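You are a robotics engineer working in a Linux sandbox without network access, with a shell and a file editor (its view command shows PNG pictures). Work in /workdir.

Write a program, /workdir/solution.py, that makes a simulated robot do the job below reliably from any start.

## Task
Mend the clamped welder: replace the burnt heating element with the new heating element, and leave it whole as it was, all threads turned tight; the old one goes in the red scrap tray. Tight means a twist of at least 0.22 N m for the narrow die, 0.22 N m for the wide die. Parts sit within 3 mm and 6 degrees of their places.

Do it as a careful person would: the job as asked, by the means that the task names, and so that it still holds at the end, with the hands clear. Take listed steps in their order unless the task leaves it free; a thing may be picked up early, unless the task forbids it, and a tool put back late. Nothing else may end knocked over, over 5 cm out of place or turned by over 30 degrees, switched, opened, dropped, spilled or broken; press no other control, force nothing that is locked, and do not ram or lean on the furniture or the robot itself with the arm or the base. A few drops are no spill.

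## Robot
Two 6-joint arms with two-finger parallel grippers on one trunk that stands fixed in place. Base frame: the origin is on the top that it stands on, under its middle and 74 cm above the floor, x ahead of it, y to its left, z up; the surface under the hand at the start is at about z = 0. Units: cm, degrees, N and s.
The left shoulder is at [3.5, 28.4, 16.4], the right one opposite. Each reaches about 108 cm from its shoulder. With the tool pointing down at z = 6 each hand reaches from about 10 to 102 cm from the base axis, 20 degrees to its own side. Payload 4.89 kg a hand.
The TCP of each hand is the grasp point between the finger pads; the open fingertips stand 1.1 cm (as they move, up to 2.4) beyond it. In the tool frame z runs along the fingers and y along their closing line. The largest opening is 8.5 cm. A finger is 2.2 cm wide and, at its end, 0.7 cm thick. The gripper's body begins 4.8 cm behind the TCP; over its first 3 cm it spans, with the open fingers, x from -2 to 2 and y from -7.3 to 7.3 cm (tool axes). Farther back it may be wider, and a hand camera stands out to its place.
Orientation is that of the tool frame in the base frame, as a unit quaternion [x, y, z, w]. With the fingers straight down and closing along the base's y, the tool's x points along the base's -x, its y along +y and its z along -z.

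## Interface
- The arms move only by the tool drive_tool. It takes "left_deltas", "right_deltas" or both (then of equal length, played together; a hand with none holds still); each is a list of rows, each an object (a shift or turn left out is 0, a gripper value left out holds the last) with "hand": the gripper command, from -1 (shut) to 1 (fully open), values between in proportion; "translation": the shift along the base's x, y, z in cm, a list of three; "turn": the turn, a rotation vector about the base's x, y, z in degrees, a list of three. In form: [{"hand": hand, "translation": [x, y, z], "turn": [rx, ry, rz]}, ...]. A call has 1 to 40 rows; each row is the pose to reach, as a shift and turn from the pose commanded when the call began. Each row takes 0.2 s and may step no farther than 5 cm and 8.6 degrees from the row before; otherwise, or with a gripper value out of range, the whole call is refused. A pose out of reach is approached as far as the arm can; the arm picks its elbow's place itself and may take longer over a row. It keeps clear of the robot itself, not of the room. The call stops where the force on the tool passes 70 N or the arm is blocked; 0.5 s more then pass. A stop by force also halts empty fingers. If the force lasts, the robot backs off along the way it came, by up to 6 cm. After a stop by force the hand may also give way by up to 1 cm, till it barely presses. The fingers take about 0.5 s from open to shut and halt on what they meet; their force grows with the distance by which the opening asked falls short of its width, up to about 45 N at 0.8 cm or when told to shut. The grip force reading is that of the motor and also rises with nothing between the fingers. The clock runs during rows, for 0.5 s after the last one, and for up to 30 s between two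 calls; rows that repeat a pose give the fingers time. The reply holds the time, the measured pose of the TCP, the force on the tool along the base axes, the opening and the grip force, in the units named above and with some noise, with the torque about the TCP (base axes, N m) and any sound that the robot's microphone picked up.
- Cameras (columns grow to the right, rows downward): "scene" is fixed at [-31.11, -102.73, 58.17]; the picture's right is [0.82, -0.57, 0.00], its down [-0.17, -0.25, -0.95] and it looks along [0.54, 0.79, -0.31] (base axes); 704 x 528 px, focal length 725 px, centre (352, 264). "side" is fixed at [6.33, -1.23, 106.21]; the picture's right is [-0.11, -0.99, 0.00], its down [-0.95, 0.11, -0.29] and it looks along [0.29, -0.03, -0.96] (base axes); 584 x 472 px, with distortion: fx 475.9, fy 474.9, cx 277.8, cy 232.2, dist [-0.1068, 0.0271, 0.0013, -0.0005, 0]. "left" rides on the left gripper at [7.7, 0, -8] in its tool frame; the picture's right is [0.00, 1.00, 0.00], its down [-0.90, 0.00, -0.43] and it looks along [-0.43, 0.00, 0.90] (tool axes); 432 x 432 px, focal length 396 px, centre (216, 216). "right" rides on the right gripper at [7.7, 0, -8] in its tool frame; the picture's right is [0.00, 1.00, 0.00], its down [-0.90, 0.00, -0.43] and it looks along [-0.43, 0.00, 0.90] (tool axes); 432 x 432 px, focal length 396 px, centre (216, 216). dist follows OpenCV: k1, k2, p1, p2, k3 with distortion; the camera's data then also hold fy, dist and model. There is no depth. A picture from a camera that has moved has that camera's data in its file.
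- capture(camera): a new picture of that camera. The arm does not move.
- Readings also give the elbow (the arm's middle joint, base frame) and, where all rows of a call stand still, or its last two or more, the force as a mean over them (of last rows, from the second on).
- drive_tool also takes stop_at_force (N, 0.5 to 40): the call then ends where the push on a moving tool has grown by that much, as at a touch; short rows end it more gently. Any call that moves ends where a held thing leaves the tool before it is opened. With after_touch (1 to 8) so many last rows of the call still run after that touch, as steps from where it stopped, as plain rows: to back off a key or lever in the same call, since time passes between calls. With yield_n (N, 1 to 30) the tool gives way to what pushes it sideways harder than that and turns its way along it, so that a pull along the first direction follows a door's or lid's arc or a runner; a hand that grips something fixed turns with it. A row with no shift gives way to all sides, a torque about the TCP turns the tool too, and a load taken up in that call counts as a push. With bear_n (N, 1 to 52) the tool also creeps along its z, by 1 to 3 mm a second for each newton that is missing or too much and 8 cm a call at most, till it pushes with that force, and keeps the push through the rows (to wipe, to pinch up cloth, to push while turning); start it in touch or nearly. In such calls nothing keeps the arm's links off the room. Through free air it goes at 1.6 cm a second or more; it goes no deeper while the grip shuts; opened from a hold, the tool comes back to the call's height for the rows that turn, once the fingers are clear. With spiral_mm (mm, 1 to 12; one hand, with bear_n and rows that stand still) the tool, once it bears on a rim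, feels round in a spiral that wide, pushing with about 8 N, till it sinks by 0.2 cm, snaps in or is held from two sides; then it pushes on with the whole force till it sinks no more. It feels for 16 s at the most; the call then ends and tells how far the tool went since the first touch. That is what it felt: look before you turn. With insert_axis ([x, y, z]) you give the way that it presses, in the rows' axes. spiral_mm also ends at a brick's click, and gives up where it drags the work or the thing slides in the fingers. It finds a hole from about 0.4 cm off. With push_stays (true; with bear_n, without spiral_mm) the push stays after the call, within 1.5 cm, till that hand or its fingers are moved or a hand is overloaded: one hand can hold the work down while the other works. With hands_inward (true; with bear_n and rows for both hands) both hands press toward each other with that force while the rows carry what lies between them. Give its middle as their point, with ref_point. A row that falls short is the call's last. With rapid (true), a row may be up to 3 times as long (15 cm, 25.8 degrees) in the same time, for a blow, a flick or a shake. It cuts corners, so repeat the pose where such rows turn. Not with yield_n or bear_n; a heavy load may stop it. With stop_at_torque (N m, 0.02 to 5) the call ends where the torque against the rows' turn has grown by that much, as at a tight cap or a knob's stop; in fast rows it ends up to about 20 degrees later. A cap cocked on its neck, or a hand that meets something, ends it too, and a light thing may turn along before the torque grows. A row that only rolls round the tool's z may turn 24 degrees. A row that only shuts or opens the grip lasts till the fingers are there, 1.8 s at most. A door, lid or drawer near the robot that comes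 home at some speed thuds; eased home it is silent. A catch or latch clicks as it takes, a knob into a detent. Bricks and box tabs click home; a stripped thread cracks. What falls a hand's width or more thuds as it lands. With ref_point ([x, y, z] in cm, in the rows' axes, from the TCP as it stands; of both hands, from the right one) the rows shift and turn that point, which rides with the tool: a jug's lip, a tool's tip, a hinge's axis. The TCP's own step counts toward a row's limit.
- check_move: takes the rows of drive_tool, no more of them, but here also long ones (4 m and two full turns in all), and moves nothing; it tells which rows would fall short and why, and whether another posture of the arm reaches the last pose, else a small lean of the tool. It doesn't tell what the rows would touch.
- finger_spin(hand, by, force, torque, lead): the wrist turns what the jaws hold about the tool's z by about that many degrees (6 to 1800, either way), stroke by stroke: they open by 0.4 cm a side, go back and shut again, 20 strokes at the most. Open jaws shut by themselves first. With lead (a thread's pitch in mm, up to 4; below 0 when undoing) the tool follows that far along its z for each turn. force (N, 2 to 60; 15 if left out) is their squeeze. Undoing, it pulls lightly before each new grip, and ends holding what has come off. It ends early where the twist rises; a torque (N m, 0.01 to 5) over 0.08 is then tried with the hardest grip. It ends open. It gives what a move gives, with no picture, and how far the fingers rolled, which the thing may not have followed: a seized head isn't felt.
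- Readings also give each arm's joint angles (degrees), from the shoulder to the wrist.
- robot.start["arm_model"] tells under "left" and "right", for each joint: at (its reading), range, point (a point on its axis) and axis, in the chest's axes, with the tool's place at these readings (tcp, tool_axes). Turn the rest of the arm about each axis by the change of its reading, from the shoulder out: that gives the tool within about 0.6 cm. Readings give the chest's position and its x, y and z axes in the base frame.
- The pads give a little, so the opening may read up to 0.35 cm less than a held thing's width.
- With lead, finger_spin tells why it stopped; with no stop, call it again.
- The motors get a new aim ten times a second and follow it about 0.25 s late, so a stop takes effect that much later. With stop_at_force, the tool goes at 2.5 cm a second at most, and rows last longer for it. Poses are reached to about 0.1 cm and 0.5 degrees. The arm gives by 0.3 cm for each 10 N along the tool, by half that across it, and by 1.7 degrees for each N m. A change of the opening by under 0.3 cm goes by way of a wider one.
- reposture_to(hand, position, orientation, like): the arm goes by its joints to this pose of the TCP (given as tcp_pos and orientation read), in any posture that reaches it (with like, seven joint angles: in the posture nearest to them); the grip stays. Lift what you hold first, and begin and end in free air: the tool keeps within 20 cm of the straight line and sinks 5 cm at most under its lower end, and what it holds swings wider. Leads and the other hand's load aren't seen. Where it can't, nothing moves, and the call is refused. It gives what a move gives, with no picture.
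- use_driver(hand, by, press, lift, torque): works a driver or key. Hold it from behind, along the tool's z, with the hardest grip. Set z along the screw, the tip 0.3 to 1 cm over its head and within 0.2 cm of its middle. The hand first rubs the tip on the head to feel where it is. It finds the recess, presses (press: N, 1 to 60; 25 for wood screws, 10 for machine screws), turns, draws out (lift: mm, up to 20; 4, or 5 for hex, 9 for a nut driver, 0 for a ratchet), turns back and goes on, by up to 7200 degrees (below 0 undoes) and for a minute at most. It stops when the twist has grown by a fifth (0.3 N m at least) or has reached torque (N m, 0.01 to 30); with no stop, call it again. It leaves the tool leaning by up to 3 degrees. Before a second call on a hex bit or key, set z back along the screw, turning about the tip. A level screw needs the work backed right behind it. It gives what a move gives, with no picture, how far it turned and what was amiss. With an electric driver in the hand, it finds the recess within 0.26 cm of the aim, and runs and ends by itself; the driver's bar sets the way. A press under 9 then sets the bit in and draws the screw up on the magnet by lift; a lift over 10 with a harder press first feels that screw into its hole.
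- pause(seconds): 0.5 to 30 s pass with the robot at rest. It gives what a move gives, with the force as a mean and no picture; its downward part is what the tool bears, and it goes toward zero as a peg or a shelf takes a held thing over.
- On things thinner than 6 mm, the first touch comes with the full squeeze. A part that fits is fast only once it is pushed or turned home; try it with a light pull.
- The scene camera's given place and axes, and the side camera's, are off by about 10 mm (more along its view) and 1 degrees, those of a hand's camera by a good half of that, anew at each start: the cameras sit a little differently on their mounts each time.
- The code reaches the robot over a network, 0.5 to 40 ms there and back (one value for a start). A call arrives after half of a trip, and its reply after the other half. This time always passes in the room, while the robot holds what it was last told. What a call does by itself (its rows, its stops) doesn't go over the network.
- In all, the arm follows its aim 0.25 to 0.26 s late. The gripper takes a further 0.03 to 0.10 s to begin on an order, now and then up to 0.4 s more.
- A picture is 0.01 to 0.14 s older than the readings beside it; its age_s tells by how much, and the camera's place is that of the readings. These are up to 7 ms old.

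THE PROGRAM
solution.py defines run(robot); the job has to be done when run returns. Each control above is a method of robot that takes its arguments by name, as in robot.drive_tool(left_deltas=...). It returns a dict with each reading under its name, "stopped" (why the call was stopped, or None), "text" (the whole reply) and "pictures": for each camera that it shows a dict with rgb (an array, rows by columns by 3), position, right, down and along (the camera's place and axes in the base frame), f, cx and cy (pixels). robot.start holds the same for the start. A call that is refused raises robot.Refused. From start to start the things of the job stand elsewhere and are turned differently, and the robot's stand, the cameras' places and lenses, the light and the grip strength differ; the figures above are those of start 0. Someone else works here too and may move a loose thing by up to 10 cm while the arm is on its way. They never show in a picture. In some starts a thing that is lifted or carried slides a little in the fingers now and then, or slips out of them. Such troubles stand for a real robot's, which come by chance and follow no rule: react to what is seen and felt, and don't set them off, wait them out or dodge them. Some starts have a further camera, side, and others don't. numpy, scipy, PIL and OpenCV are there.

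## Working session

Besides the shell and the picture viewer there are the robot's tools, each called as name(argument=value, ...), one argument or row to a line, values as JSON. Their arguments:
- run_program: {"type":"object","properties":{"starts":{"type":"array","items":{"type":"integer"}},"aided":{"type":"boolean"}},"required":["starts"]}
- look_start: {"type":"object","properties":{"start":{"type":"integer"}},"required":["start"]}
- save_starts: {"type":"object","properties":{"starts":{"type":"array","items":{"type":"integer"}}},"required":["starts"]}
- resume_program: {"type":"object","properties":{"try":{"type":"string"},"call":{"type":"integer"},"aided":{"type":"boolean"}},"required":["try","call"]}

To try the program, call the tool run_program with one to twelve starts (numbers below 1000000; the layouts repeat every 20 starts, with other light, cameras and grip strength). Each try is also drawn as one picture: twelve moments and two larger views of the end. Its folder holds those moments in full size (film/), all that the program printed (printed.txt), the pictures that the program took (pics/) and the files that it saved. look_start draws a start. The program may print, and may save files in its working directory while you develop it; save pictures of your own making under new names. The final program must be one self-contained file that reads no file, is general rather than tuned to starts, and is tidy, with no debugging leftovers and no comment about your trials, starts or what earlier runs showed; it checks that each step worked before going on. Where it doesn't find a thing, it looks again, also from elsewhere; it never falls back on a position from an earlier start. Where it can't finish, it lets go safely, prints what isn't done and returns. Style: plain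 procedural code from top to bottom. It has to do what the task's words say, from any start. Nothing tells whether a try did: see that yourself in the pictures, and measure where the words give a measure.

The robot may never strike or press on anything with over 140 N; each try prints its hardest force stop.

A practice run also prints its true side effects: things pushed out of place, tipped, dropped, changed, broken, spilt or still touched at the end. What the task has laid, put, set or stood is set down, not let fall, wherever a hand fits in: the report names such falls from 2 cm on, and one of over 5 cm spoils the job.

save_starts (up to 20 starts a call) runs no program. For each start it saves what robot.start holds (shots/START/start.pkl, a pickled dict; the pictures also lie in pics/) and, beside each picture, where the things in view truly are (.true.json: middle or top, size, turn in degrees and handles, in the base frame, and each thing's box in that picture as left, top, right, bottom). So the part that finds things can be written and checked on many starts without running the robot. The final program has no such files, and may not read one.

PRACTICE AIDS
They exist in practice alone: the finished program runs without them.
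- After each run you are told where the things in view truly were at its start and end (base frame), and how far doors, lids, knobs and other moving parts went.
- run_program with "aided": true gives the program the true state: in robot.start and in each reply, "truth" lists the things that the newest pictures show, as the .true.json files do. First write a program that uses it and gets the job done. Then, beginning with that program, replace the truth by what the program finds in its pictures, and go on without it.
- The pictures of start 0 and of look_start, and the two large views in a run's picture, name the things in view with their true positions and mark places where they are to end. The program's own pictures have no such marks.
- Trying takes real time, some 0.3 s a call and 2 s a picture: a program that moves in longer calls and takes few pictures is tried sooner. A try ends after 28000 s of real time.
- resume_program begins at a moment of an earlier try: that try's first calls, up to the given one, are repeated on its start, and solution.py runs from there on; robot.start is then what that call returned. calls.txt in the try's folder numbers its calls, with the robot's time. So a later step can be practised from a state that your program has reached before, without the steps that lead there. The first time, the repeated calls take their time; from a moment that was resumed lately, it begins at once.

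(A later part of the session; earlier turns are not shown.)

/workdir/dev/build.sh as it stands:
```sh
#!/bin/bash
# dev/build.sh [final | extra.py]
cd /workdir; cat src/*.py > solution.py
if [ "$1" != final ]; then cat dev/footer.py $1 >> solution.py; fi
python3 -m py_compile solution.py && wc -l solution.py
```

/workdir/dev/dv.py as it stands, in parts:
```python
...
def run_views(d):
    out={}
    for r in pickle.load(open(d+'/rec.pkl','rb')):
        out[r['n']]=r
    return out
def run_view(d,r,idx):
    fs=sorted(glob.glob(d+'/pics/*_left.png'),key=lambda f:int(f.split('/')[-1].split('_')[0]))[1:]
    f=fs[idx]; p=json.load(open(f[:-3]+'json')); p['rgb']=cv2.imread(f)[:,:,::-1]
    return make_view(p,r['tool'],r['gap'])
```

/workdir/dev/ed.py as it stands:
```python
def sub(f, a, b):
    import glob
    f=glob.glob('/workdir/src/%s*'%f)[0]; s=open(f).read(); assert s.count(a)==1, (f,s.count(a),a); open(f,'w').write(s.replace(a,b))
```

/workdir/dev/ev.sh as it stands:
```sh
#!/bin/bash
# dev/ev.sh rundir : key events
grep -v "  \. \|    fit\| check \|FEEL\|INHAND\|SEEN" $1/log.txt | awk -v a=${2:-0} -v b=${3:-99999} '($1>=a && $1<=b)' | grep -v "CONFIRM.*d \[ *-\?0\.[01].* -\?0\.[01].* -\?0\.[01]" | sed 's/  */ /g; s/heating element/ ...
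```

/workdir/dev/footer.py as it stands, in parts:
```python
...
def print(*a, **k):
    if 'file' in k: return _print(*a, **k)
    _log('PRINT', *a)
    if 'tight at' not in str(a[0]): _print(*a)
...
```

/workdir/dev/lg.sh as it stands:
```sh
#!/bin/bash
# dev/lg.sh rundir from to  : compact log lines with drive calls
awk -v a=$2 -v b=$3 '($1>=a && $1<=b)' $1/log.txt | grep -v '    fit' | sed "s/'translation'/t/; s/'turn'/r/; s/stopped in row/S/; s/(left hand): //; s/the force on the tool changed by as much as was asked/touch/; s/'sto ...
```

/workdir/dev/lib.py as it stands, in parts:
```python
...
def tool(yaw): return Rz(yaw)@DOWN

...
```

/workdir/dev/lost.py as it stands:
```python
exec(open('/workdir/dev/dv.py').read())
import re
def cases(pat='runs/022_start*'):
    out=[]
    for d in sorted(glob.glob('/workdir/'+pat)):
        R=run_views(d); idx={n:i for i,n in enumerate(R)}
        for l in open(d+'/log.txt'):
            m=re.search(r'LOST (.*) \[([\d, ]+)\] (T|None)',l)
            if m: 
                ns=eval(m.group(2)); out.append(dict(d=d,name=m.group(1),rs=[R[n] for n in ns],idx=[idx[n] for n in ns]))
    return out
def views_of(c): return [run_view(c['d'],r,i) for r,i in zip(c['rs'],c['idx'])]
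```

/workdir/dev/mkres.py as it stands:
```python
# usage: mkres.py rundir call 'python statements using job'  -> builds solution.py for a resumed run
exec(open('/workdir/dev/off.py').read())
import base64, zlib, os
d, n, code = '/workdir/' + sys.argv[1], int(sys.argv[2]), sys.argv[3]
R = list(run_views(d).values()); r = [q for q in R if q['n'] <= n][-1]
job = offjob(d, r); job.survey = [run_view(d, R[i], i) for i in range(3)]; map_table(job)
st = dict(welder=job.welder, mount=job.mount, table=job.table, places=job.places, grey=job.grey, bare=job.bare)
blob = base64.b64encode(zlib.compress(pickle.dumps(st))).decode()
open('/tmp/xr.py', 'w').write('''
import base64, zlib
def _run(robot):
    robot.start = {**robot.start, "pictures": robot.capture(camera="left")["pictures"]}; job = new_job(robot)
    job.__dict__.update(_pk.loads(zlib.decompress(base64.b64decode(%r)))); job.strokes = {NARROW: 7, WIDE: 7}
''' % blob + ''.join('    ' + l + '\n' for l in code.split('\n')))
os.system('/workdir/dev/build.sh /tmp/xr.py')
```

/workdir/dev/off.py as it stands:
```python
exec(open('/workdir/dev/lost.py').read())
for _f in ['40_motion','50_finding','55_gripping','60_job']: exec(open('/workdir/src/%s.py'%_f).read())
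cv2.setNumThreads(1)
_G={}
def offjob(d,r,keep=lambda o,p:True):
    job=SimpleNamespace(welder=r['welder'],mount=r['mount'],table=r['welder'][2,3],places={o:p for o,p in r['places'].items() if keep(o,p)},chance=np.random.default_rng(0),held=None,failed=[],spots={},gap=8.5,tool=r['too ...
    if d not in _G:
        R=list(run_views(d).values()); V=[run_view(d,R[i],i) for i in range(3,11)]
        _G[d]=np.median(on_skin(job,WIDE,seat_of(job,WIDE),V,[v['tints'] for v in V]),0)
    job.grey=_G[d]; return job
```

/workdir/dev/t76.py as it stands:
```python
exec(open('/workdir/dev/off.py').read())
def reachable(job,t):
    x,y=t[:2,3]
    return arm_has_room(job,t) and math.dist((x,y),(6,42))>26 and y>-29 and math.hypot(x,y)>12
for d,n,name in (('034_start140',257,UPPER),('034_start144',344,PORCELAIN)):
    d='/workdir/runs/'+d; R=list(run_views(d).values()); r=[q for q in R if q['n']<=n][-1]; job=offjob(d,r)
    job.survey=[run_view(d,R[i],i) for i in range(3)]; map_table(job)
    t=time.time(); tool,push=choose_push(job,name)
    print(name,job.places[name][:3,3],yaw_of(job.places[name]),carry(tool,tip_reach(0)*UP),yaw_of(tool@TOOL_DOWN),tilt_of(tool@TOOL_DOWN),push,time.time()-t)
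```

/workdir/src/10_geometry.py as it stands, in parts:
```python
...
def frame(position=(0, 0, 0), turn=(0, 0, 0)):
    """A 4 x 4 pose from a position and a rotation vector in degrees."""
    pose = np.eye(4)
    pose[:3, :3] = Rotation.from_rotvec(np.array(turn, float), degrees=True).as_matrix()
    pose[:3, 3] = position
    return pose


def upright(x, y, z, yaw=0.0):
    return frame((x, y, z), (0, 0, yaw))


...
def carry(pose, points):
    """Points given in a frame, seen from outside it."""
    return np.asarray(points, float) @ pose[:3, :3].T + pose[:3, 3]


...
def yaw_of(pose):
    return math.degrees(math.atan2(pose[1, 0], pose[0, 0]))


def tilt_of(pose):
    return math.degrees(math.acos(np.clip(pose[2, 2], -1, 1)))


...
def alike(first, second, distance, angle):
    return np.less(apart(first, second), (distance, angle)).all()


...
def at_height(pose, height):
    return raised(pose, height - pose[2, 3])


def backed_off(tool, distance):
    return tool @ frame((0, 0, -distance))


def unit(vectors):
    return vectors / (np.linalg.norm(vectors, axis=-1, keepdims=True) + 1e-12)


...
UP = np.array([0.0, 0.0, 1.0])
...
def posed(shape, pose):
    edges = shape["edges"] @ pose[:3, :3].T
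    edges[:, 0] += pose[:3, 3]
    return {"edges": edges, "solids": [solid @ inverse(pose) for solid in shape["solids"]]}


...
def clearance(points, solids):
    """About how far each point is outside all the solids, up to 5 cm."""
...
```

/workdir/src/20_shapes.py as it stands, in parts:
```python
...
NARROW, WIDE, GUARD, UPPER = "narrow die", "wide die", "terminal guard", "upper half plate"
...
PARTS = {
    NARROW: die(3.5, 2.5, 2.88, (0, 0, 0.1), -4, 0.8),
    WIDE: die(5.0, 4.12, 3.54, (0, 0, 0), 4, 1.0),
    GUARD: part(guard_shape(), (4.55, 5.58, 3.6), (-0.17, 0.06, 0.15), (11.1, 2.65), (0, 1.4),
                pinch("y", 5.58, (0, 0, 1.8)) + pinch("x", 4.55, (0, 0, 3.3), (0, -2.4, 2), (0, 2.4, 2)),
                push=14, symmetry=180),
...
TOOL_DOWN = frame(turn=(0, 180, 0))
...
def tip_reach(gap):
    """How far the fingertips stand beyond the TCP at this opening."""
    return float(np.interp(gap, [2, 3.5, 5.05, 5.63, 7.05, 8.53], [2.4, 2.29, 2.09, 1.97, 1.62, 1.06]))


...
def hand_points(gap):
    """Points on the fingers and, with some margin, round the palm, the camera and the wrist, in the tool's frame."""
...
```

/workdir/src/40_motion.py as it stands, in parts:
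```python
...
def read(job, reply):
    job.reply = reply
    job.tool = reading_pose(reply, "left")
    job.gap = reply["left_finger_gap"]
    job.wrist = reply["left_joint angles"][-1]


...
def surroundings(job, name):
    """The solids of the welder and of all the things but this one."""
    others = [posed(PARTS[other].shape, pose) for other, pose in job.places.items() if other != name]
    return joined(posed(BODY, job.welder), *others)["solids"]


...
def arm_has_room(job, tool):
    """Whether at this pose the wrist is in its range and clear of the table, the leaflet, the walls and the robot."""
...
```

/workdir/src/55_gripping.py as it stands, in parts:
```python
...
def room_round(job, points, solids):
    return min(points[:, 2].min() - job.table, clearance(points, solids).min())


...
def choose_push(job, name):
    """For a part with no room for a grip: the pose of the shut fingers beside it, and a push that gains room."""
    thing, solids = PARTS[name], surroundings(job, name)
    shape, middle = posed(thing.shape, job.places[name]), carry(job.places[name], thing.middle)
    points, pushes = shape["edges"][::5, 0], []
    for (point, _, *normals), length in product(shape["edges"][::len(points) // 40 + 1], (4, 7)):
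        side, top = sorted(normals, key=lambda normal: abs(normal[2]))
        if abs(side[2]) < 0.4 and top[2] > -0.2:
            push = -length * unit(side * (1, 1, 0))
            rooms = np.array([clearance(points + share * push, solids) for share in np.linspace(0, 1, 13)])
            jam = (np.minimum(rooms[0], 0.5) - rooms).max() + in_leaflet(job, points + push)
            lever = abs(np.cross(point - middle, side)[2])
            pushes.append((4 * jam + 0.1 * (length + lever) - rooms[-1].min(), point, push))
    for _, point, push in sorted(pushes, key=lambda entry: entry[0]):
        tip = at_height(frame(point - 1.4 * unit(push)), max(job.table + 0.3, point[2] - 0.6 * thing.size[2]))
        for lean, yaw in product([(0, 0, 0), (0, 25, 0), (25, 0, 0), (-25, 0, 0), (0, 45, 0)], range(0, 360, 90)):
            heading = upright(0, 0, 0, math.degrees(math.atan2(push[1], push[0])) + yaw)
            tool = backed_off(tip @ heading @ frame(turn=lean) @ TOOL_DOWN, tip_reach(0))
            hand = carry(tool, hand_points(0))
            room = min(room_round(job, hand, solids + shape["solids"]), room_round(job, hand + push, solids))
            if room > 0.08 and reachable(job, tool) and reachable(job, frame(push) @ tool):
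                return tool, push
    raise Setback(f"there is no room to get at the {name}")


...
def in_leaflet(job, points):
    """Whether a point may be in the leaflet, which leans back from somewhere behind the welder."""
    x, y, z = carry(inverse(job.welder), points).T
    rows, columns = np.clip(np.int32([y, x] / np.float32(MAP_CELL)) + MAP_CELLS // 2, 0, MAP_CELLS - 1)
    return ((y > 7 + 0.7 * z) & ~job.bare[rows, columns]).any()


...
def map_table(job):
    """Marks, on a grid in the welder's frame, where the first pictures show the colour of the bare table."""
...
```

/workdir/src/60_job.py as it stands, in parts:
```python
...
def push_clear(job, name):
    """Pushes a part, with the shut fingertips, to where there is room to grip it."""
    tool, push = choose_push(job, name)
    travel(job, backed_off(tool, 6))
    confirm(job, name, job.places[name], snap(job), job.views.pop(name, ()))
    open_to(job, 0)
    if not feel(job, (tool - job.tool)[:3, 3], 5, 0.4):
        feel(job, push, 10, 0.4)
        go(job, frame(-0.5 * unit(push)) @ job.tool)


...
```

```bash
cd /workdir; ls runs/045_start214 runs/045_start214/film | head -30; dev/lg.sh runs/045_start214 20 56 | cut -c1-200
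```

```text
runs/045_start214:
calls.txt
film
film.png
log.txt
pics
printed.txt
rec.pkl
solution.py

runs/045_start214/film:
00_0s.png
01_38s.png
02_83s.png
03_109s.png
04_137s.png
05_174s.png
06_232s.png
07_290s.png
08_397s.png
09_504s.png
10_638s.png
11_757s.png
  20  576.0 check every row is in reach
  20  576.0 DRAG upper half plate [31.94  6.43  3.47] y-90.3 t0.0 [-0.02 -4.    0.  ]
  21  609.0   . 22 {t: [0.27, 17.03, 0.0], r: [-0.47, -0.19, -158.36]} [31.88, 4.12, 24.76] F [-0.2, -0.1, -0.3] T [0.02, 0.01, 0.0] g 8.53 0.0 j -30.1 
  22  611.3   . 9 {t: [0.04, 2.32, -15.2], r: [-0.02, 0.05, -21.6]} [31.91, 6.68, 9.54] F [0.1, 0.9, 0.4] T [0.02, -0.02, -0.01] g 8.53 0.0 j -54.3 
  23  611.3 CONFIRM upper half plate [32.32 -3.47  0.63] y-90.2 t10.4 d [-0.   -0.02 -0.01] T [32.2, -3.5, 1.2] y-90.0 t12 z[0.0, 2.4]
  24  615.7   . 1 {'hand': -1.0} [31.91, 6.68, 9.55] F [-0.1, 0.6, -0.6] T [-0.01, -0.02, 0.0] g 0.0 31.4 j -54.3 
  25  619.4   . 16 {t: [0.03, -0.25, -6.08]} {saf: 5} [31.97, 6.27, 3.47] F [0.0, 0.0, 0.0] T [0.01, 0.01, 0.01] g 0.0 31.3 j -53.9 
  26  621.9   . 10 {t: [-0.02, -4.0, 0.0]} {saf: 10} [32.04, 2.16, 3.46] F [-0.2, 1.3, 0.6] T [0.01, 0.02, -0.01] g 0.0 29.3 j -49.7 
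  27  622.8   . 2 {t: [0.0, 0.5, 0.0], r: [0.0, -0.0, 0.0]} [32.05, 2.72, 3.48] F [-0.5, -0.3, 0.1] T [-0.03, -0.01, 0.0] g 0.0 31.5 j -50.3 
  27  622.8 PRINT setback: the upper half plate had to be pushed clear
  28  624.4   . 5 {t: [0.02, 0.01, 9.01], r: [0.0, 0.0, 0.0]} [32.13, 2.7, 12.45] F [0.7, 0.2, -0.2] T [-0.01, -0.02, -0.02] g 0.0 30.6 j -50.3 
  29  625.9   . 5 {t: [6.08, -5.66, 10.35], r: [0.07, -0.25, 0.14]} [38.25, -3.06, 22.75] F [-0.4, 1.2, 1.2] T [0.01, 0.01, -0.05] g 0.0 31.5 j -49.8 
  30  627.0   . 1 {'hand': 1.0} [38.25, -3.05, 22.75] F [-0.2, 0.6, -0.1] T [-0.01, -0.04, 0.0] g 8.52 0.0 j -49.8 
  31  627.0 check every row is in reach
  32  631.1   . 18 {t: [-2.6, -0.39, 2.8], r: [19.87, 19.47, 88.46]} [35.49, -3.35, 25.65] F [0.3, -0.5, -0.9] T [0.02, -0.01, 0.01] g 8.52 0.1 j 33.4 
  33  631.9   . 1 {t: [0, 0, 0]} [35.49, -3.35, 25.64] F [-0.2, 0.8, 0.6] T [0.01, 0.0, 0.02] g 8.52 0.1 j 33.3 
  35  631.9 check every row is in reach
  36  633.7   . 6 {t: [-10.11, -0.09, -0.89], r: [-0.23, -25.18, -0.0]} [25.38, -3.37, 24.68] F [0.3, -1.1, 0.4] T [0.02, -0.01, 0.0] g 8.52 0.1 j 51.2 
  37  634.4   . 1 {t: [0, 0, 0]} [25.39, -3.37, 24.68] F [0.1, -0.4, 0.9] T [-0.01, 0.01, 0.01] g 8.52 0.1 j 51.2 
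  39  634.4 check every row is in reach
  40  638.1   . 15 {t: [6.97, 6.86, 0.07], r: [-0.0, -0.0, -90.11]} [32.25, 3.47, 24.83] F [0.8, -0.7, 0.6] T [0.03, -0.01, 0.01] g 8.52 0.0 j -51.1 
  41  638.8   . 1 {t: [0, 0, 0]} [32.25, 3.46, 24.83] F [-0.5, -0.2, 0.8] T [0.0, -0.02, 0.05] g 8.52 0.0 j -51.0 
  43  638.8 check every row is in reach
  44  643.9   . 22 {t: [0.05, -12.22, 0.0], r: [0.04, 0.2, 158.4]} [32.32, -8.84, 24.79] F [-0.2, -0.1, 0.0] T [0.03, 0.0, -0.02] g 8.52 0.0 j 117.7 
  45  645.4   . 5 {t: [0.01, -1.67, -0.08], r: [-0.02, 0.0, 21.6]} [32.41, -10.51, 24.69] F [0.1, -0.4, -0.1] T [0.0, 0.01, -0.01] g 8.52 0.1 j 140.0 
  46  646.1   . 1 {t: [0, 0, 0]} [32.41, -10.51, 24.7] F [0.4, 0.2, 0.6] T [0.0, 0.03, 0.02] g 8.52 0.0 j 139.9 
  47  646.1 RECOG upper half plate [34, 38, 42, 47] [31.85 -7.4   0.55] y-90.3 t7.6 0.79 489
  47  646.1 LOCATE upper half plate [31.85 -7.4   0.55] y-90.3 t7.6 T [31.8, -7.4, 1.1] y-90.0 t9 z[0.0, 2.2]
  48  646.1 check every row is in reach
  49  646.1 check every row is in reach
  49  646.1 DRAG upper half plate [ 31.44 -17.3    3.36] y89.7 t0.0 [0.02 4.   0.  ]
  50  675.2   . 8 {t: [-0.97, -6.79, -15.34], r: [-0.16, -0.16, -0.17]} [31.36, -17.18, 9.39] F [0.4, 0.0, -0.5] T [0.03, 0.0, -0.02] g 8.52 0.0 j 144.7 
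  51  675.2 CONFIRM upper half plate [31.87 -7.4   0.55] y-90.3 t7.9 d [-0.    0.02 -0.  ] T [31.8, -7.4, 1.1] y-90.0 t9 z[0.0, 2.2]
  52  679.1   . 1 {'hand': -1.0} [31.36, -17.18, 9.39] F [0.0, -0.6, 0.7] T [-0.01, -0.02, 0.01] g 0.01 31.2 j 144.7 
  53  682.8   . 16 {t: [0.08, -0.12, -6.03]} {saf: 5} [31.46, -17.31, 3.38] F [-1.7, 1.5, 5.2] T [-0.04, -0.21, 0.03] g 0.01 31.3 j 144.8 
  54  683.9   . 10 {t: [0.02, 4.0, 0.0]} {saf: 10} [31.46, -17.07, 3.32] F [-0.2, -0.6, -0.8] T [0.04, -0.01, 0.0] g 0.01 31.2 j 144.5 S 3 touch; the c
  55  684.9   . 2 {t: [-0.0, -0.5, 0.0], r: [-0.0, 0.0, 0.0]} [31.55, -17.32, 3.34] F [-2.1, 11.1, 4.5] T [-0.29, -0.23, 0.39] g 0.01 30.9 j 145.3 
  55  684.9 PRINT setback: the upper half plate had to be pushed clear
  56  686.4   . 5 {t: [-0.05, 0.02, 9.19], r: [-0.0, -0.0, 0.0]} [31.51, -17.59, 12.55] F [0.9, 0.7, -0.3] T [0.0, 0.0, 0.05] g 0.01 31.3 j 144.8 
```

View /workdir/runs/045_start214/film/11_757s.png

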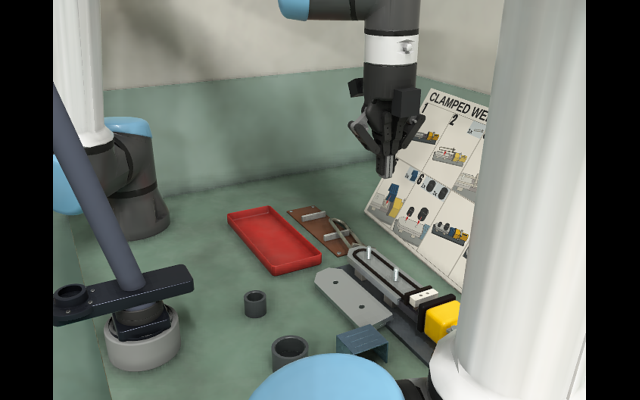

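```bash
cd /workdir; ls runs/045_start214/pics | head -30
```

```text
337_left.json
337_left.png
342_left.json
342_left.png
346_left.json
346_left.png
350_left.json
350_left.png
355_left.json
355_left.png
361_left.json
361_left.png
372_left.json
372_left.png
376_left.json
376_left.png
381_left.json
381_left.png
386_left.json
386_left.png
391_left.json
391_left.png
403_left.json
403_left.png
407_left.json
407_left.png
411_left.json
411_left.png
417_left.json
417_left.png
```

```bash
cd /workdir; python3 - <<'E'
exec(open('/workdir/dev/ed.py').read())
sub('55','''    for (point, _, *normals), length in product(shape["edges"][::len(points) // 40 + 1], (4, 7)):
        side, top = sorted(normals, key=lambda normal: abs(normal[2]))
        if abs(side[2]) < 0.4 and top[2] > -0.2:
            push = -length * unit(side * (1, 1, 0))
            rooms = np.array([clearance(points + share * push, solids) for share in np.linspace(0, 1, 13)])
            jam = (np.minimum(rooms[0], 0.5) - rooms).max() + in_leaflet(job, points + push)
            lever = abs(np.cross(point - middle, side)[2])
            pushes.append((4 * jam + 0.1 * (length + lever) - rooms[-1].min(), point, push))
''','''    for (point, _, *normals), length, slant in product(shape["edges"][::len(points) // 40 + 1], (4, 6), (0, -28, 28)):
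        side, top = sorted(normals, key=lambda normal: abs(normal[2]))
        if abs(side[2]) < 0.4 and top[2] > -0.2:
            push = carry(upright(0, 0, 0, slant), -length * unit(side * (1, 1, 0)))
            rooms = np.array([clearance(points + share * push, solids) for share in np.linspace(0, 1, 13)])
            jam = (np.minimum(rooms[0], 0.5) - rooms).max() + in_leaflet(job, points + push)
            lever = abs(np.cross(point - middle, unit(push))[2])
            pushes.append((4 * jam + 0.1 * (length + lever) + abs(slant) / 100 - rooms[-1].min(), point, push))
''')
sub('55','''            if room > 0.08 and reachable(job, tool) and reachable(job, frame(push) @ tool):
''','''            untried = not any(alike(tool, failed, 1.5, 25) for failed in job.failed)
            if room > 0.2 and untried and reachable(job, tool) and reachable(job, frame(push) @ tool):
''')
sub('60','''    tool, push = choose_push(job, name)
''','''    tool, push = choose_push(job, name)
    job.failed.append(tool)
''')
E
cat >> dev/t76.py <<'E'
d='/workdir/runs/045_start214'; R=list(run_views(d).values())
d0='/workdir/runs/044_start214'; R0=list(run_views(d0).values()); r0=[q for q in R0 if q['n']<=175][-1]
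job=offjob(d0,r0); job.survey=[run_view(d0,R0[i],i) for i in range(3)]; map_table(job)
job.places[WIDE] = upright(16.7, -13.3, job.table, -90); job.places[GUARD] = upright(26.1, -16.5, job.table, -90)
for r in R:
    if r['n'] in (23,51):
        job.places[UPPER]=r['places'][UPPER]
        t=time.time(); tool,push=choose_push(job,UPPER)
        print(job.places[UPPER][:3,3],yaw_of(job.places[UPPER]),carry(tool,tip_reach(0)*UP),yaw_of(tool@TOOL_DOWN),tilt_of(tool@TOOL_DOWN),push,time.time()-t)
E
python3 dev/t76.py
```

```text
upper half plate [31.78 -3.03  0.59] -89.61082945384938 [34.17  5.92  1.34] -53.26648835605527 0.0 [-3.21 -2.39  0.  ] 4.559019327163696Traceback (most recent call last):
  File "/workdir/dev/t76.py", line 8, in <module>
    t=time.time(); tool,push=choose_push(job,name)
                             ~~~~~~~~~~~^^^^^^^^^^
  File "<string>", line 165, in choose_push
Setback: there is no room to get at the porcelain bridge
```

```bash
cd /workdir; python3 - <<'E'
exec(open('/workdir/dev/ed.py').read())
sub('55','''    for _, point, push in sorted(pushes, key=lambda entry: entry[0]):
''','''    for least, (_, point, push) in product((0.25, 0.08), sorted(pushes, key=lambda entry: entry[0])):
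''')
sub('55','if room > 0.2 and untried','if room > least and untried')
E
python3 dev/t76.py
```

```text
upper half plate [31.78 -3.03  0.59] -89.61082945384938 [34.17  5.92  1.34] -53.26648835605527 0.0 [-3.21 -2.39  0.  ] 4.867751598358154
porcelain bridge [ 31.11 -15.25   0.04] -138.91552290569462 [ 28.32 -13.11   0.5 ] -110.92676201184648 24.99999999999999 [ 3.74 -1.43  0.  ] 36.13102579116821
[32.34 -3.47  0.65] -90.2833074592861 [31.94  6.43  1.07] -90.2833074592861 8.537736462515939e-07 [-0.02 -4.    0.  ] 6.211666584014893
[31.85 -7.4   0.55] -90.33307661886234 [ 31.44 -17.3    0.96] 89.66692338113766 0.0 [0.02 4.   0.  ] 2.6055095195770264
```

```bash
cd /workdir; cat > dev/t77.py <<'E'
exec(open('/workdir/dev/off.py').read())
def reachable(job,t):
    x,y=t[:2,3]
    return arm_has_room(job,t) and math.dist((x,y),(6,42))>26 and y>-29 and math.hypot(x,y)>12
d='/workdir/runs/045_start214'; R=list(run_views(d).values())
d0='/workdir/runs/044_start214'; R0=list(run_views(d0).values()); r0=[q for q in R0 if q['n']<=175][-1]
job=offjob(d0,r0); job.survey=[run_view(d0,R0[i],i) for i in range(3)]; map_table(job)
job.places[WIDE] = upright(16.7, -13.3, job.table, -90); job.places[GUARD] = upright(26.1, -16.5, job.table, -90)
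print(job.welder[:3,3], {k:v[:3,3] for k,v in job.places.items()})
for r in R:
    if r['n'] in (23,51):
        job.places[UPPER]=r['places'][UPPER]; name=UPPER
        thing, solids = PARTS[name], surroundings(job, name)
        shape, middle = posed(thing.shape, job.places[name]), carry(job.places[name], thing.middle)
        points, pushes = shape["edges"][::5, 0], []
        for (point, _, *normals), length, slant in product(shape["edges"][::len(points) // 40 + 1], (4, 6), (0, -28, 28)):
            side, top = sorted(normals, key=lambda normal: abs(normal[2]))
            if abs(side[2]) < 0.4 and top[2] > -0.2:
                push = carry(upright(0, 0, 0, slant), -length * unit(side * (1, 1, 0)))
                rooms = np.array([clearance(points + share * push, solids) for share in np.linspace(0, 1, 13)])
                jam = (np.minimum(rooms[0], 0.5) - rooms).max() + in_leaflet(job, points + push)
                lever = abs(np.cross(point - middle, unit(push))[2])
                pushes.append((4 * jam + 0.1 * (length + lever) + abs(slant) / 100 - rooms[-1].min(), point, push, jam, rooms[-1].min()))
        n=0
        for c, point, push,jam,rm in sorted(pushes, key=lambda entry: entry[0]):
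            tip = at_height(frame(point - 1.4 * unit(push)), max(job.table + 0.3, point[2] - 0.6 * thing.size[2]))
            best=-9
            for lean, yaw in product([(0, 0, 0), (0, 25, 0), (25, 0, 0), (-25, 0, 0), (0, 45, 0)], range(0, 360, 90)):
                heading = upright(0, 0, 0, math.degrees(math.atan2(push[1], push[0])) + yaw)
                tool = backed_off(tip @ heading @ frame(turn=lean) @ TOOL_DOWN, tip_reach(0))
                hand = carry(tool, hand_points(0))
                room = min(room_round(job, hand, solids + shape["solids"]), room_round(job, hand + push, solids))
                if reachable(job,tool): best=max(best,room)
            if best>-0.1:
                print('%.2f'%c,point,push,'%.2f %.2f room %.2f'%(jam,rm,best)); n+=1
                if n>14: break
        print()
E
python3 dev/t77.py
```

```text
[38.21 -2.96 -0.  ] {'narrow die': array([17.29,  1.04,  0.07]), 'wide die': array([ 16.7, -13.3,  -0. ]), 'terminal guard': array([ 26.1, -16.5,  -0. ]), 'upper half plate': array([38.21, -2.96,  4.2 ]), 'porcelain bridge': array([ 38.21, -14.16,   4.5 ]), 'burnt heating element': array([38.21, -5.35,  3.8 ]), 'scrap tray': array([28.7 , 21.78, -0.19]), 'new heating element': array([41.79, 13.77,  1.57])}
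-0.23 [33.7   4.63  2.11] [-3.96 -0.56  0.  ] 0.00 1.69 room -0.01
0.26 [33.7   4.63  2.11] [-5.94 -0.84  0.  ] 0.00 1.40 room -0.01
0.53 [ 34.86 -11.98   2.23] [-1.86  3.54  0.  ] 0.00 0.32 room -0.09
0.61 [ 33.86 -11.98   2.15] [-1.86  3.54  0.  ] 0.00 0.32 room 0.09
0.70 [ 32.88 -11.97   1.98] [-1.86  3.54  0.  ] 0.00 0.32 room 0.11
0.73 [31.93  5.03  1.79] [-0.02 -4.    0.  ] 0.08 0.03 room 0.40
0.76 [32.92  5.03  1.97] [-0.02 -4.    0.  ] 0.08 0.03 room 0.38
0.79 [ 31.89 -11.97   1.8 ] [-1.86  3.54  0.  ] 0.00 0.32 room 0.11
0.82 [33.51  5.02  1.56] [-0.02 -4.    0.  ] 0.08 0.03 room 0.05
0.83 [31.    5.04  1.11] [-0.02 -4.    0.  ] 0.08 0.03 room 0.30
0.83 [30.95  5.04  1.61] [-0.02 -4.    0.  ] 0.08 0.03 room 0.40
0.87 [ 30.91 -11.96   1.62] [-1.86  3.54  0.  ] 0.00 0.32 room 0.11
0.96 [ 29.92 -11.96   1.44] [-1.86  3.54  0.  ] 0.00 0.32 room 0.04
1.00 [ 29.49 -11.96   0.45] [-1.86  3.54  0.  ] 0.00 0.32 room -0.07
1.11 [31.93  5.03  1.79] [-0.03 -6.    0.  ] 0.13 0.03 room 0.38

0.58 [ 31.45 -15.9    1.68] [0.02 4.   0.  ] 0.02 -0.07 room 0.64
0.63 [ 32.44 -15.91   1.82] [0.02 4.   0.  ] 0.02 -0.07 room 0.38
0.68 [ 30.46 -15.89   1.55] [0.02 4.   0.  ] 0.02 -0.07 room 0.45
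0.73 [ 33.43 -15.91   1.95] [0.02 4.   0.  ] 0.02 -0.07 room 0.38
0.78 [ 29.47 -15.89   1.42] [0.02 4.   0.  ] 0.02 -0.07 room -0.03
0.82 [ 31.45 -15.9    1.68] [0.03 6.   0.  ] 0.03 -0.07 room 0.63
0.83 [ 34.43 -15.92   1.98] [0.02 4.   0.  ] 0.02 -0.07 room -0.00
0.83 [ 28.99 -15.88   0.45] [0.02 4.   0.  ] 0.02 -0.07 room -0.07
0.87 [ 32.44 -15.91   1.82] [0.03 6.   0.  ] 0.03 -0.07 room 0.38
0.92 [ 30.46 -15.89   1.55] [0.03 6.   0.  ] 0.03 -0.07 room 0.45
0.97 [ 33.43 -15.91   1.95] [0.03 6.   0.  ] 0.03 -0.07 room 0.38
1.02 [ 29.47 -15.89   1.42] [0.03 6.   0.  ] 0.03 -0.07 room -0.03
1.07 [ 34.43 -15.92   1.98] [0.03 6.   0.  ] 0.03 -0.07 room -0.00
1.07 [ 28.99 -15.88   0.45] [0.03 6.   0.  ] 0.03 -0.07 room -0.07
2.13 [ 33.43 -15.91   1.95] [-2.79  5.31  0.  ] 0.58 1.34 room -0.03
```

```bash
cd /workdir; python3 - <<'E'
exec(open('/workdir/dev/ed.py').read())
sub('55','''    for least, (_, point, push) in product((0.25, 0.08), sorted(pushes, key=lambda entry: entry[0])):
''','''    for _, point, push in sorted(pushes, key=lambda entry: entry[0]):
''')
sub('55','if room > least and untried','if room > 0.08 and untried')
sub('55','''            pushes.append((4 * jam + 0.1 * (length + lever) + abs(slant) / 100 - rooms[-1].min(), point, push))
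''','''            gain = rooms[-1].min() + 2 * min(rooms[-1].min(), 0.4)
            pushes.append((4 * jam + 0.1 * (length + lever) + abs(slant) / 100 - gain, point, push))
''')
E
python3 dev/t76.py; python3 dev/mkres.py runs/044_start214 175 'job.places[WIDE] = upright(16.7, -13.3, job.table, -90); job.places[GUARD] = upright(26.1, -16.5, job.table, -90); job.places[UPPER] = upright(31.7, -6, 0, -90); job.failed_spots = []
locate(job, UPPER); move_part(job, UPPER, park)'
```

```text
upper half plate [31.78 -3.03  0.59] -89.61082945384938 [34.43  5.29  1.34] 98.73351164394472 24.99999999999999 [-3.95 -0.61  0.  ] 4.367237567901611
porcelain bridge [ 31.11 -15.25   0.04] -138.91552290569462 [ 28.32 -13.11   0.5 ] -110.92676201184648 24.99999999999999 [ 3.74 -1.43  0.  ] 17.493234157562256
[32.34 -3.47  0.65] -90.2833074592861 [ 34.51 -13.22   1.43] -152.28330745928614 24.99999999999999 [-1.86  3.54  0.  ] 4.5490288734436035
[31.85 -7.4   0.55] -90.33307661886234 [ 31.44 -17.3    0.96] 89.66692338113766 0.0 [0.02 4.   0.  ] 2.6551313400268555
1756 solution.py
```

resume_program(
  try="runs/043_start214",
  call=297,
  aided=true,
)

```text
start 214: the program ran to its end; ended at 704 s after 68 calls; force stops 0; side effects: none; picture: runs/046_start214/film.png
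truly, at the start (base frame, cm): new heating element middle [42.1, 13.8, 2.0], turned -103.0 degrees; upper half plate middle [38.2, -3.0, 4.8], turned -90.0 degrees; terminal guard middle [38.2, -14.1, 4.4], turned -90.0 degrees; narrow die middle [38.2, 1.0, 6.9], turned -90.0 degrees; wide die middle [38.2, -7.0, 7.2], turned -90.0 degrees; red scrap tray top [28.7, 21.5, 0.4], turned -90.0 degrees; leaflet middle [59.9, 2.9, 13.3], turned -95.0 degrees; red scrap tray middle [28.7, 21.5, 1.1], turned -90.0 degrees
truly, at the end (base frame, cm): new heating element middle [42.1, 13.8, 2.0], turned -103.0 degrees; upper half plate middle [26.2, -2.9, 0.6], turned -90.0 degrees; porcelain bridge middle [38.2, -14.2, 5.1], turned -90.0 degrees; terminal guard middle [26.1, -16.5, 1.8], turned -90.0 degrees; narrow die middle [17.3, 1.0, 1.5], turned -167.0 degrees; wide die middle [16.7, -13.3, 1.8], turned -143.0 degrees; burnt heating element middle [38.1, -5.3, 4.7], turned -90.0 degrees; red scrap tray top [28.7, 21.5, 0.4], turned -90.0 degrees; red scrap tray middle [28.7, 21.5, 1.1], turned -90.0 degrees; leaflet middle [59.9, 2.9, 13.3], turned -95.0 degrees
setback: the upper half plate had to be pushed clear
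t=704
```

```bash
cd /workdir; dev/ev.sh runs/046_start214 | head -20; python3 dev/mkres.py runs/034_start140 237 'job.failed_spots = []
locate(job, UPPER); move_part(job, UPPER, park)'
```

```text
 18 576.0 RECOG upper half plate [5, 9, 13, 18] [32.35 -3.46 0.67] y-90.3 t10.5 0.76 447
 18 576.0 LOCATE upper half plate [32.35 -3.46 0.67] y-90.3 t10.5 T [32.2, -3.5, 1.2] y-90.0 t12 z[0.0, 2.4]
 20 576.0 DRAG upper half plate [ 33.62 -13.68 3.63] y-152.3 t25.0 [-1.86 3.54 0. ]
 23 615.9 CONFIRM upper half plate [32.36 -3.45 0.67] y-90.3 t11.4 d [-0.01 0.01 -0. ] T [32.2, -3.5, 1.2] y-90.0 t12 z[0.0, 2.4]
 27 627.0 PRINT setback: the upper half plate had to be pushed clear
 47 651.9 RECOG upper half plate [34, 38, 42, 47] [30.64 -0.33 0.47] y-90.1 t6.6 0.75 441
 47 651.9 LOCATE upper half plate [30.64 -0.33 0.47] y-90.1 t6.6 T [30.6, -0.4, 1.0] y-90.0 t9 z[0.0, 2.0]
 48 651.9 GRIP upper half plate True w 5.6 skew 0.0 up [0. 0. 1.] tool [30.36 -0.34 2.88] y-90.1 t6.6
 51 679.2 CONFIRM upper half plate [30.64 -0.33 0.45] y-90.1 t7.2 d [-0.01 0. -0.02] T [30.6, -0.4, 1.0] y-90.0 t9 z[0.0, 2.0]
 59 693.1 SPOT upper half plate [26.21 -2.95 -0.01] y-90.0 t0.0 tool [26.21 -2.95 2.42] y-90.0 t0.0
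 68 704.0 DONE upper half plate park
1756 solution.py
```

resume_program(
  try="runs/034_start140",
  call=220,
  aided=true,
)

```text
start 140: the program ran to its end; ended at 683 s after 132 calls; force stops 0; side effects: none; picture: runs/047_start140/film.png
truly, at the start (base frame, cm): new heating element middle [47.5, -4.2, 0.9], turned -87.0 degrees; upper half plate middle [38.2, -3.0, 4.8], turned -90.0 degrees; terminal guard middle [38.2, -14.1, 4.4], turned -90.0 degrees; narrow die middle [38.2, 1.0, 6.9], turned -90.0 degrees; wide die middle [38.2, -7.0, 7.2], turned -90.0 degrees; red scrap tray top [28.7, 21.5, 0.4], turned -90.0 degrees; leaflet middle [63.1, -2.0, 13.3], turned -90.0 degrees
truly, at the end (base frame, cm): new heating element middle [47.5, -4.2, 0.9], turned -87.0 degrees; upper half plate middle [26.2, -3.0, 0.6], turned -90.0 degrees; terminal guard middle [26.2, -16.5, 1.8], turned -90.0 degrees; narrow die middle [17.3, 0.9, 1.5], turned -172.0 degrees; wide die middle [16.7, -7.0, 1.8], turned -168.0 degrees; burnt heating element middle [38.2, -5.3, 4.7], turned -90.0 degrees; red scrap tray middle [28.7, 21.5, 1.1], turned -90.0 degrees; leaflet middle [63.1, -2.0, 13.3], turned -90.0 degrees
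setback: the upper half plate had to be pushed clear
setback: the upper half plate had to be pushed clear
t=683
```

```bash
cd /workdir; python3 dev/mkres.py runs/034_start144 344 'job.failed_spots = []
locate(job, PORCELAIN); move_part(job, PORCELAIN, park)'
```

```text
1756 solution.py
```

resume_program(
  try="runs/034_start144",
  call=307,
  aided=true,
)

```text
start 144: the program ran to its end; ended at 1094 s after 201 calls; force stops 0; side effects: none; picture: runs/048_start144/film.png
truly, at the start (base frame, cm): new heating element middle [42.6, 16.8, 1.9], turned 68.0 degrees; upper half plate middle [38.2, -3.0, 4.8], turned -90.0 degrees; terminal guard middle [38.2, -14.1, 4.4], turned -90.0 degrees; narrow die middle [38.2, 1.0, 6.9], turned -90.0 degrees; wide die middle [38.2, -7.0, 7.2], turned -90.0 degrees; red scrap tray top [28.7, 21.5, 0.4], turned -90.0 degrees; leaflet middle [61.3, -0.7, 13.3], turned -91.0 degrees; red scrap tray middle [28.7, 21.5, 1.1], turned -90.0 degrees
truly, at the end (base frame, cm): new heating element middle [38.2, -5.4, 4.7], turned -90.0 degrees; upper half plate middle [26.2, -3.1, 0.6], turned -90.0 degrees; porcelain bridge middle [31.1, -15.3, 0.6], turned -140.0 degrees; terminal guard middle [26.0, -16.5, 1.8], turned -88.0 degrees; narrow die middle [17.1, 1.0, 1.5], turned -170.0 degrees; wide die middle [16.7, -7.0, 1.8], turned -166.0 degrees; burnt heating element middle [28.8, 21.5, 1.3], turned -90.0 degrees; red scrap tray top [28.7, 21.5, 0.4], turned -90.0 degrees; leaflet middle [61.3, -0.7, 13.3], turned -91.0 degrees; red scrap tray middle [28.7, 21.5, 1.1], turned -90.0 degrees
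setback: there is no room to get at the porcelain bridge
setback: there is no room to get at the porcelain bridge
setback: there is no room to get at the porcelain bridge
setback: there is no room to get at the porcelain bridge
setback: there is no room to get at the porcelain bridge
setback: there is no room to get at the porcelain bridge
setback: there is no room to get at the porcelain bridge
setback: there is no room to get at the porcelain bridge
setback: there is no room to get at the porcelain bridge
setback: there is no room to get at the porcelain bridge
CRASH             ~~~~~~~~~^^^^^^^^^^^^^^^^^^^^^^
  File "solution.py", line 1721, in f
    try: out = g(*a, **k)
               ~^^^^^^^^^
  File "solution.py", line 1644, in move_part
    raise Setback(f"too many setbacks with the {name}")
<run_path>.Setback: too many setbacks with the porcelain bridge

t=1094
```

```bash
cd /workdir; ls -d runs/*start144; for d in runs/*start144; do echo == $d; cut -c1-150 $d/printed.txt | uniq -c | head -8; done; dev/ev.sh runs/048_start144 | head -20; grep -c "check" runs/048_start144/log.txt; dev/lg.sh runs/048_start144 0 22 | tail -8
```

```text
runs/033_start144
runs/034_start144
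runs/037_start144
runs/048_start144
== runs/033_start144
      1 The welder is mended.
      1 t=1026
== runs/034_start144
      1 Stopped: too many setbacks with the porcelain bridge. Not done: fit the porcelain bridge; fit the upper half plate; fit the terminal guard; screw on t
      1 t=861
== runs/037_start144
      1 setback: the porcelain bridge had to be pushed clear
      1 t=726
== runs/048_start144
     10 setback: there is no room to get at the porcelain bridge
      1 CRASH             ~~~~~~~~~^^^^^^^^^^^^^^^^^^^^^^
      1   File "solution.py", line 1721, in f
      1     try: out = g(*a, **k)
      1                ~^^^^^^^^^
      1   File "solution.py", line 1644, in move_part
      1     raise Setback(f"too many setbacks with the {name}")
      1 <run_path>.Setback: too many setbacks with the porcelain bridge
 18 555.1 RECOG porcelain bridge [5, 9, 13, 18] [ 31.13 -15.23 -0.01] y-139.8 t3.3 0.74 147
 18 555.1 LOCATE porcelain bridge [ 31.13 -15.23 -0.01] y-139.8 t3.3 T [31.1, -15.3, 0.6] y-140.0 t180 z[0.0, 1.2]
 18 555.1 choose_push RAISED there is no room to get at the porcelain bridge
 18 555.1 PRINT setback: there is no room to get at the porcelain bridge
 38 611.2 RECOG porcelain bridge [25, 29, 33, 38] [ 31.14 -15.2 -0.02] y-139.6 t4.2 0.71 133
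 38 611.2 LOCATE porcelain bridge [ 31.14 -15.2 -0.02] y-139.6 t4.2 T [31.1, -15.3, 0.6] y-140.0 t180 z[0.0, 1.2]
 38 611.2 choose_push RAISED there is no room to get at the porcelain bridge
 38 611.2 PRINT setback: there is no room to get at the porcelain bridge
 58 666.6 RECOG porcelain bridge [45, 49, 53, 58] [ 31.13 -15.22 -0.04] y-139.7 t2.4 0.75 147
 58 666.6 LOCATE porcelain bridge [ 31.13 -15.22 -0.04] y-139.7 t2.4 T [31.1, -15.3, 0.6] y-140.0 t180 z[0.0, 1.2]
 58 666.6 choose_push RAISED there is no room to get at the porcelain bridge
 58 666.6 PRINT setback: there is no room to get at the porcelain bridge
 78 722.2 RECOG porcelain bridge [65, 69, 73, 78] [ 31.14 -15.24 -0.01] y40.3 t2.7 0.76 151
 78 722.2 LOCATE porcelain bridge [ 31.14 -15.24 -0.01] y-139.7 t2.7 T [31.1, -15.3, 0.6] y-140.0 t180 z[0.0, 1.2]
 78 722.2 choose_push RAISED there is no room to get at the porcelain bridge
 78 722.2 PRINT setback: there is no room to get at the porcelain bridge
 98 778.2 RECOG porcelain bridge [85, 89, 93, 98] [ 31.16 -15.22 -0. ] y40.3 t4.7 0.71 134
 98 778.2 LOCATE porcelain bridge [ 31.16 -15.22 -0. ] y-139.7 t4.7 T [31.1, -15.3, 0.6] y-140.0 t180 z[0.0, 1.2]
 98 778.2 choose_push RAISED there is no room to get at the porcelain bridge
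 98 778.2 PRINT setback: there is no room to get at the porcelain bridge
40
  18  555.1 RECOG porcelain bridge [5, 9, 13, 18] [ 31.13 -15.23  -0.01] y-139.8 t3.3 0.74 147
  18  555.1 LOCATE porcelain bridge [ 31.13 -15.23  -0.01] y-139.8 t3.3 T [31.1, -15.3, 0.6] y-140.0 t180 z[0.0, 1.2]
  18  555.1 choose_push RAISED there is no room to get at the porcelain bridge
  18  555.1 PRINT setback: there is no room to get at the porcelain bridge
  19  586.2   . 3 {t: [0.01, -0.0, 4.0], r: [-0.0, -0.0, 0.0]} [31.12, -22.12, 28.71] F [-0.1, 0.3, 0.1] T [0.03, 0.0, 0.03] g 8.53 0.2 j 147.2 
  20  591.2   . 22 {t: [6.19, 16.86, -5.2], r: [-0.19, -0.05, -158.34]} [37.29, -5.24, 23.55] F [-0.1, -0.4, -0.1] T [0.0, 0.01, 0.03] g 8.53 0.0 j -25.6 
  21  592.6   . 4 {t: [0.84, 2.3, -0.71], r: [-0.0, 0.02, -21.59]} [38.11, -2.97, 22.73] F [0.1, 1.1, -0.5] T [0.0, -0.02, 0.05] g 8.53 0.0 j -49.6 
  22  592.6 check every row is in reach
```

View /workdir/runs/048_start144/film.png

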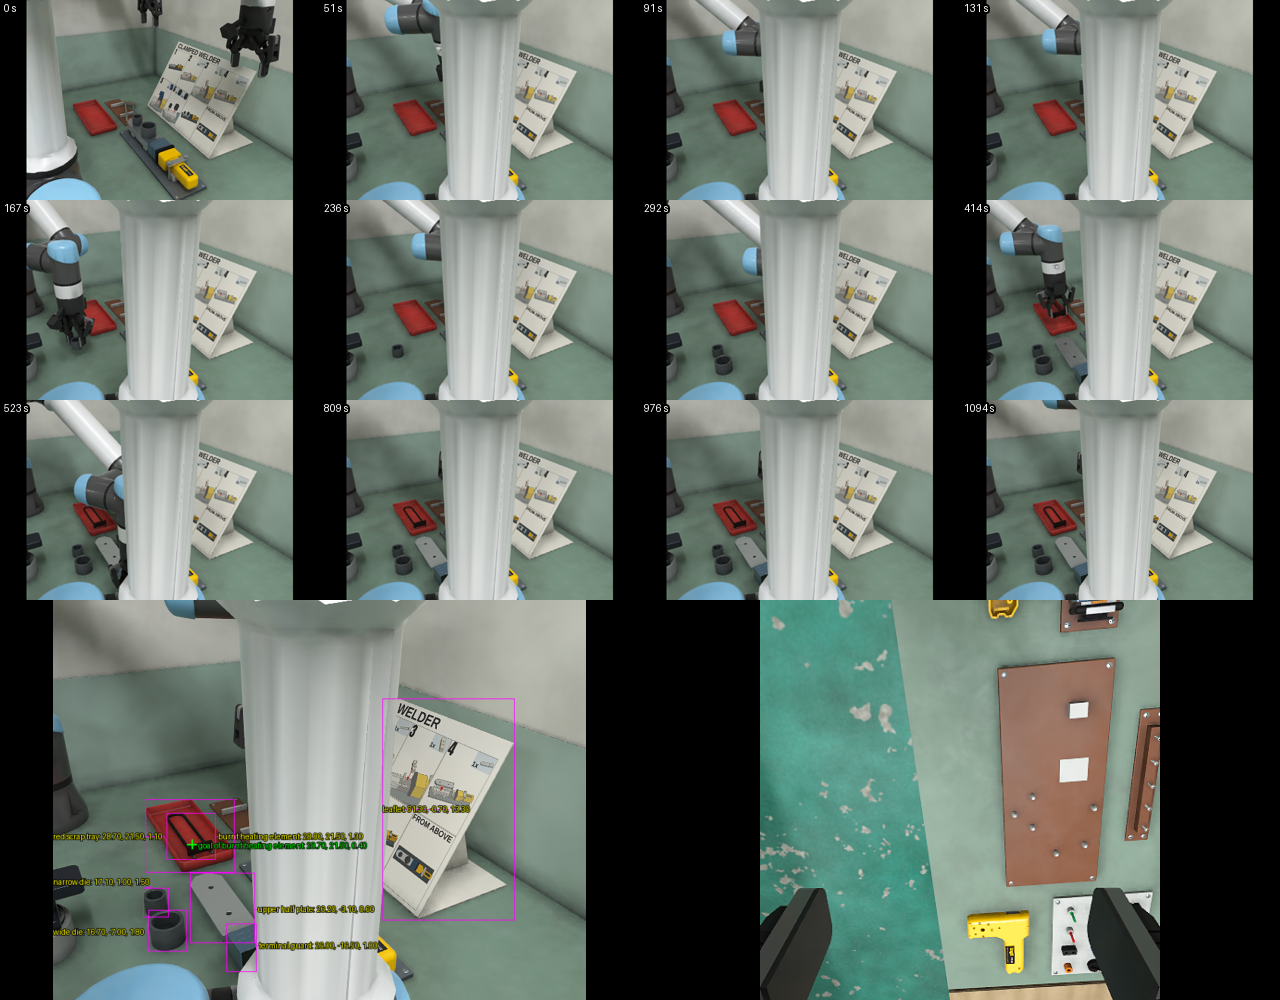

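```bash
cd /workdir; dev/ev.sh runs/037_start144 | head; sed -n '/^def choose_push/,/^def way_out/p' runs/037_start144/solution.py
```

```text
 18 555.5 RECOG porcelain bridge [5, 9, 13, 18] [ 31.14 -15.24 -0.03] y-139.7 t3.1 0.74 150
 18 555.5 LOCATE porcelain bridge [ 31.14 -15.24 -0.03] y-139.7 t3.1 T [31.1, -15.3, 0.6] y-140.0 t180 z[0.0, 1.2]
 20 555.5 DRAG porcelain bridge [ 31.71 -12.77 2.87] y-139.7 t0.0 [-5.34 -4.53 -0. ]
 27 590.3 PRINT setback: the porcelain bridge had to be pushed clear
 47 614.1 RECOG porcelain bridge [34, 38, 42, 47] [ 29.57 -18.4 0.02] y-83.4 t1.2 0.83 127
 47 614.1 LOCATE porcelain bridge [ 29.57 -18.4 0.02] y-83.4 t1.2 T [29.6, -18.4, 0.6] y-83.0 t180 z[0.0, 1.2]
 48 614.1 GRIP porcelain bridge False w 1.4 skew 0.0 up [-0. -0. 1.] tool [ 30.93 -18.19 2.88] y6.6 t1.2
 50 630.1 CONFIRM porcelain bridge [ 29.57 -18.4 0.03] y-83.3 t1.1 d [ 0. -0. 0.01] T [29.6, -18.4, 0.6] y-83.0 t180 z[0.0, 1.2]
 59 644.3 SPOT porcelain bridge [ 16.65 -17.46 -0. ] y-90.0 t0.0 tool [ 18.05 -17.46 2.85] y-0.0 t0.0
 62 648.0 SPOT porcelain bridge [ 16.65 -23.96 -0. ] y-90.0 t0.0 tool [ 18.05 -23.96 2.85] y-0.0 t0.0
def choose_push(job, name):
    """For a part with no room for a grip: the pose of the shut fingers beside it, and a push that gains room."""
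    thing, solids = PARTS[name], surroundings(job, name)
    shape, middle = posed(thing.shape, job.places[name]), carry(job.places[name], thing.middle)
    points, pushes = shape["edges"][::5, 0], []
    for (point, _, *normals), length in product(shape["edges"][::len(points) // 40 + 1], (4, 7)):
        side, top = sorted(normals, key=lambda normal: abs(normal[2]))
        if abs(side[2]) < 0.4 and top[2] > -0.2:
            push = -length * unit(side * (1, 1, 0))
            rooms = np.array([clearance(points + share * push, solids) for share in np.linspace(0, 1, 13)])
            jam = (np.minimum(rooms[0], 0.5) - rooms).max() + in_leaflet(job, points + push)
            lever = abs(np.cross(point - middle, side)[2])
            pushes.append((4 * jam + 0.1 * (length + lever) - rooms[-1].min(), point, push))
    for _, point, push in sorted(pushes, key=lambda entry: entry[0]):
        tip = at_height(frame(point - 1.4 * unit(push)), max(job.table + 0.3, point[2] - 0.6 * thing.size[2]))
        for lean, yaw in product([(0, 0, 0), (0, 25, 0), (25, 0, 0), (-25, 0, 0), (0, 45, 0)], range(0, 360, 90)):
            heading = upright(0, 0, 0, math.degrees(math.atan2(push[1], push[0])) + yaw)
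            tool = backed_off(tip @ heading @ frame(turn=lean) @ TOOL_DOWN, tip_reach(0))
            hand = carry(tool, hand_points(0))
            free = room_round(job, hand, solids + shape["solids"]) > 0.08 and room_round(job, hand + push, solids) > 0.08
            if free and reachable(job, tool) and reachable(job, frame(push) @ tool):
                return tool, push
    raise Setback(f"there is no room to get at the {name}")


def way_out(job):
```

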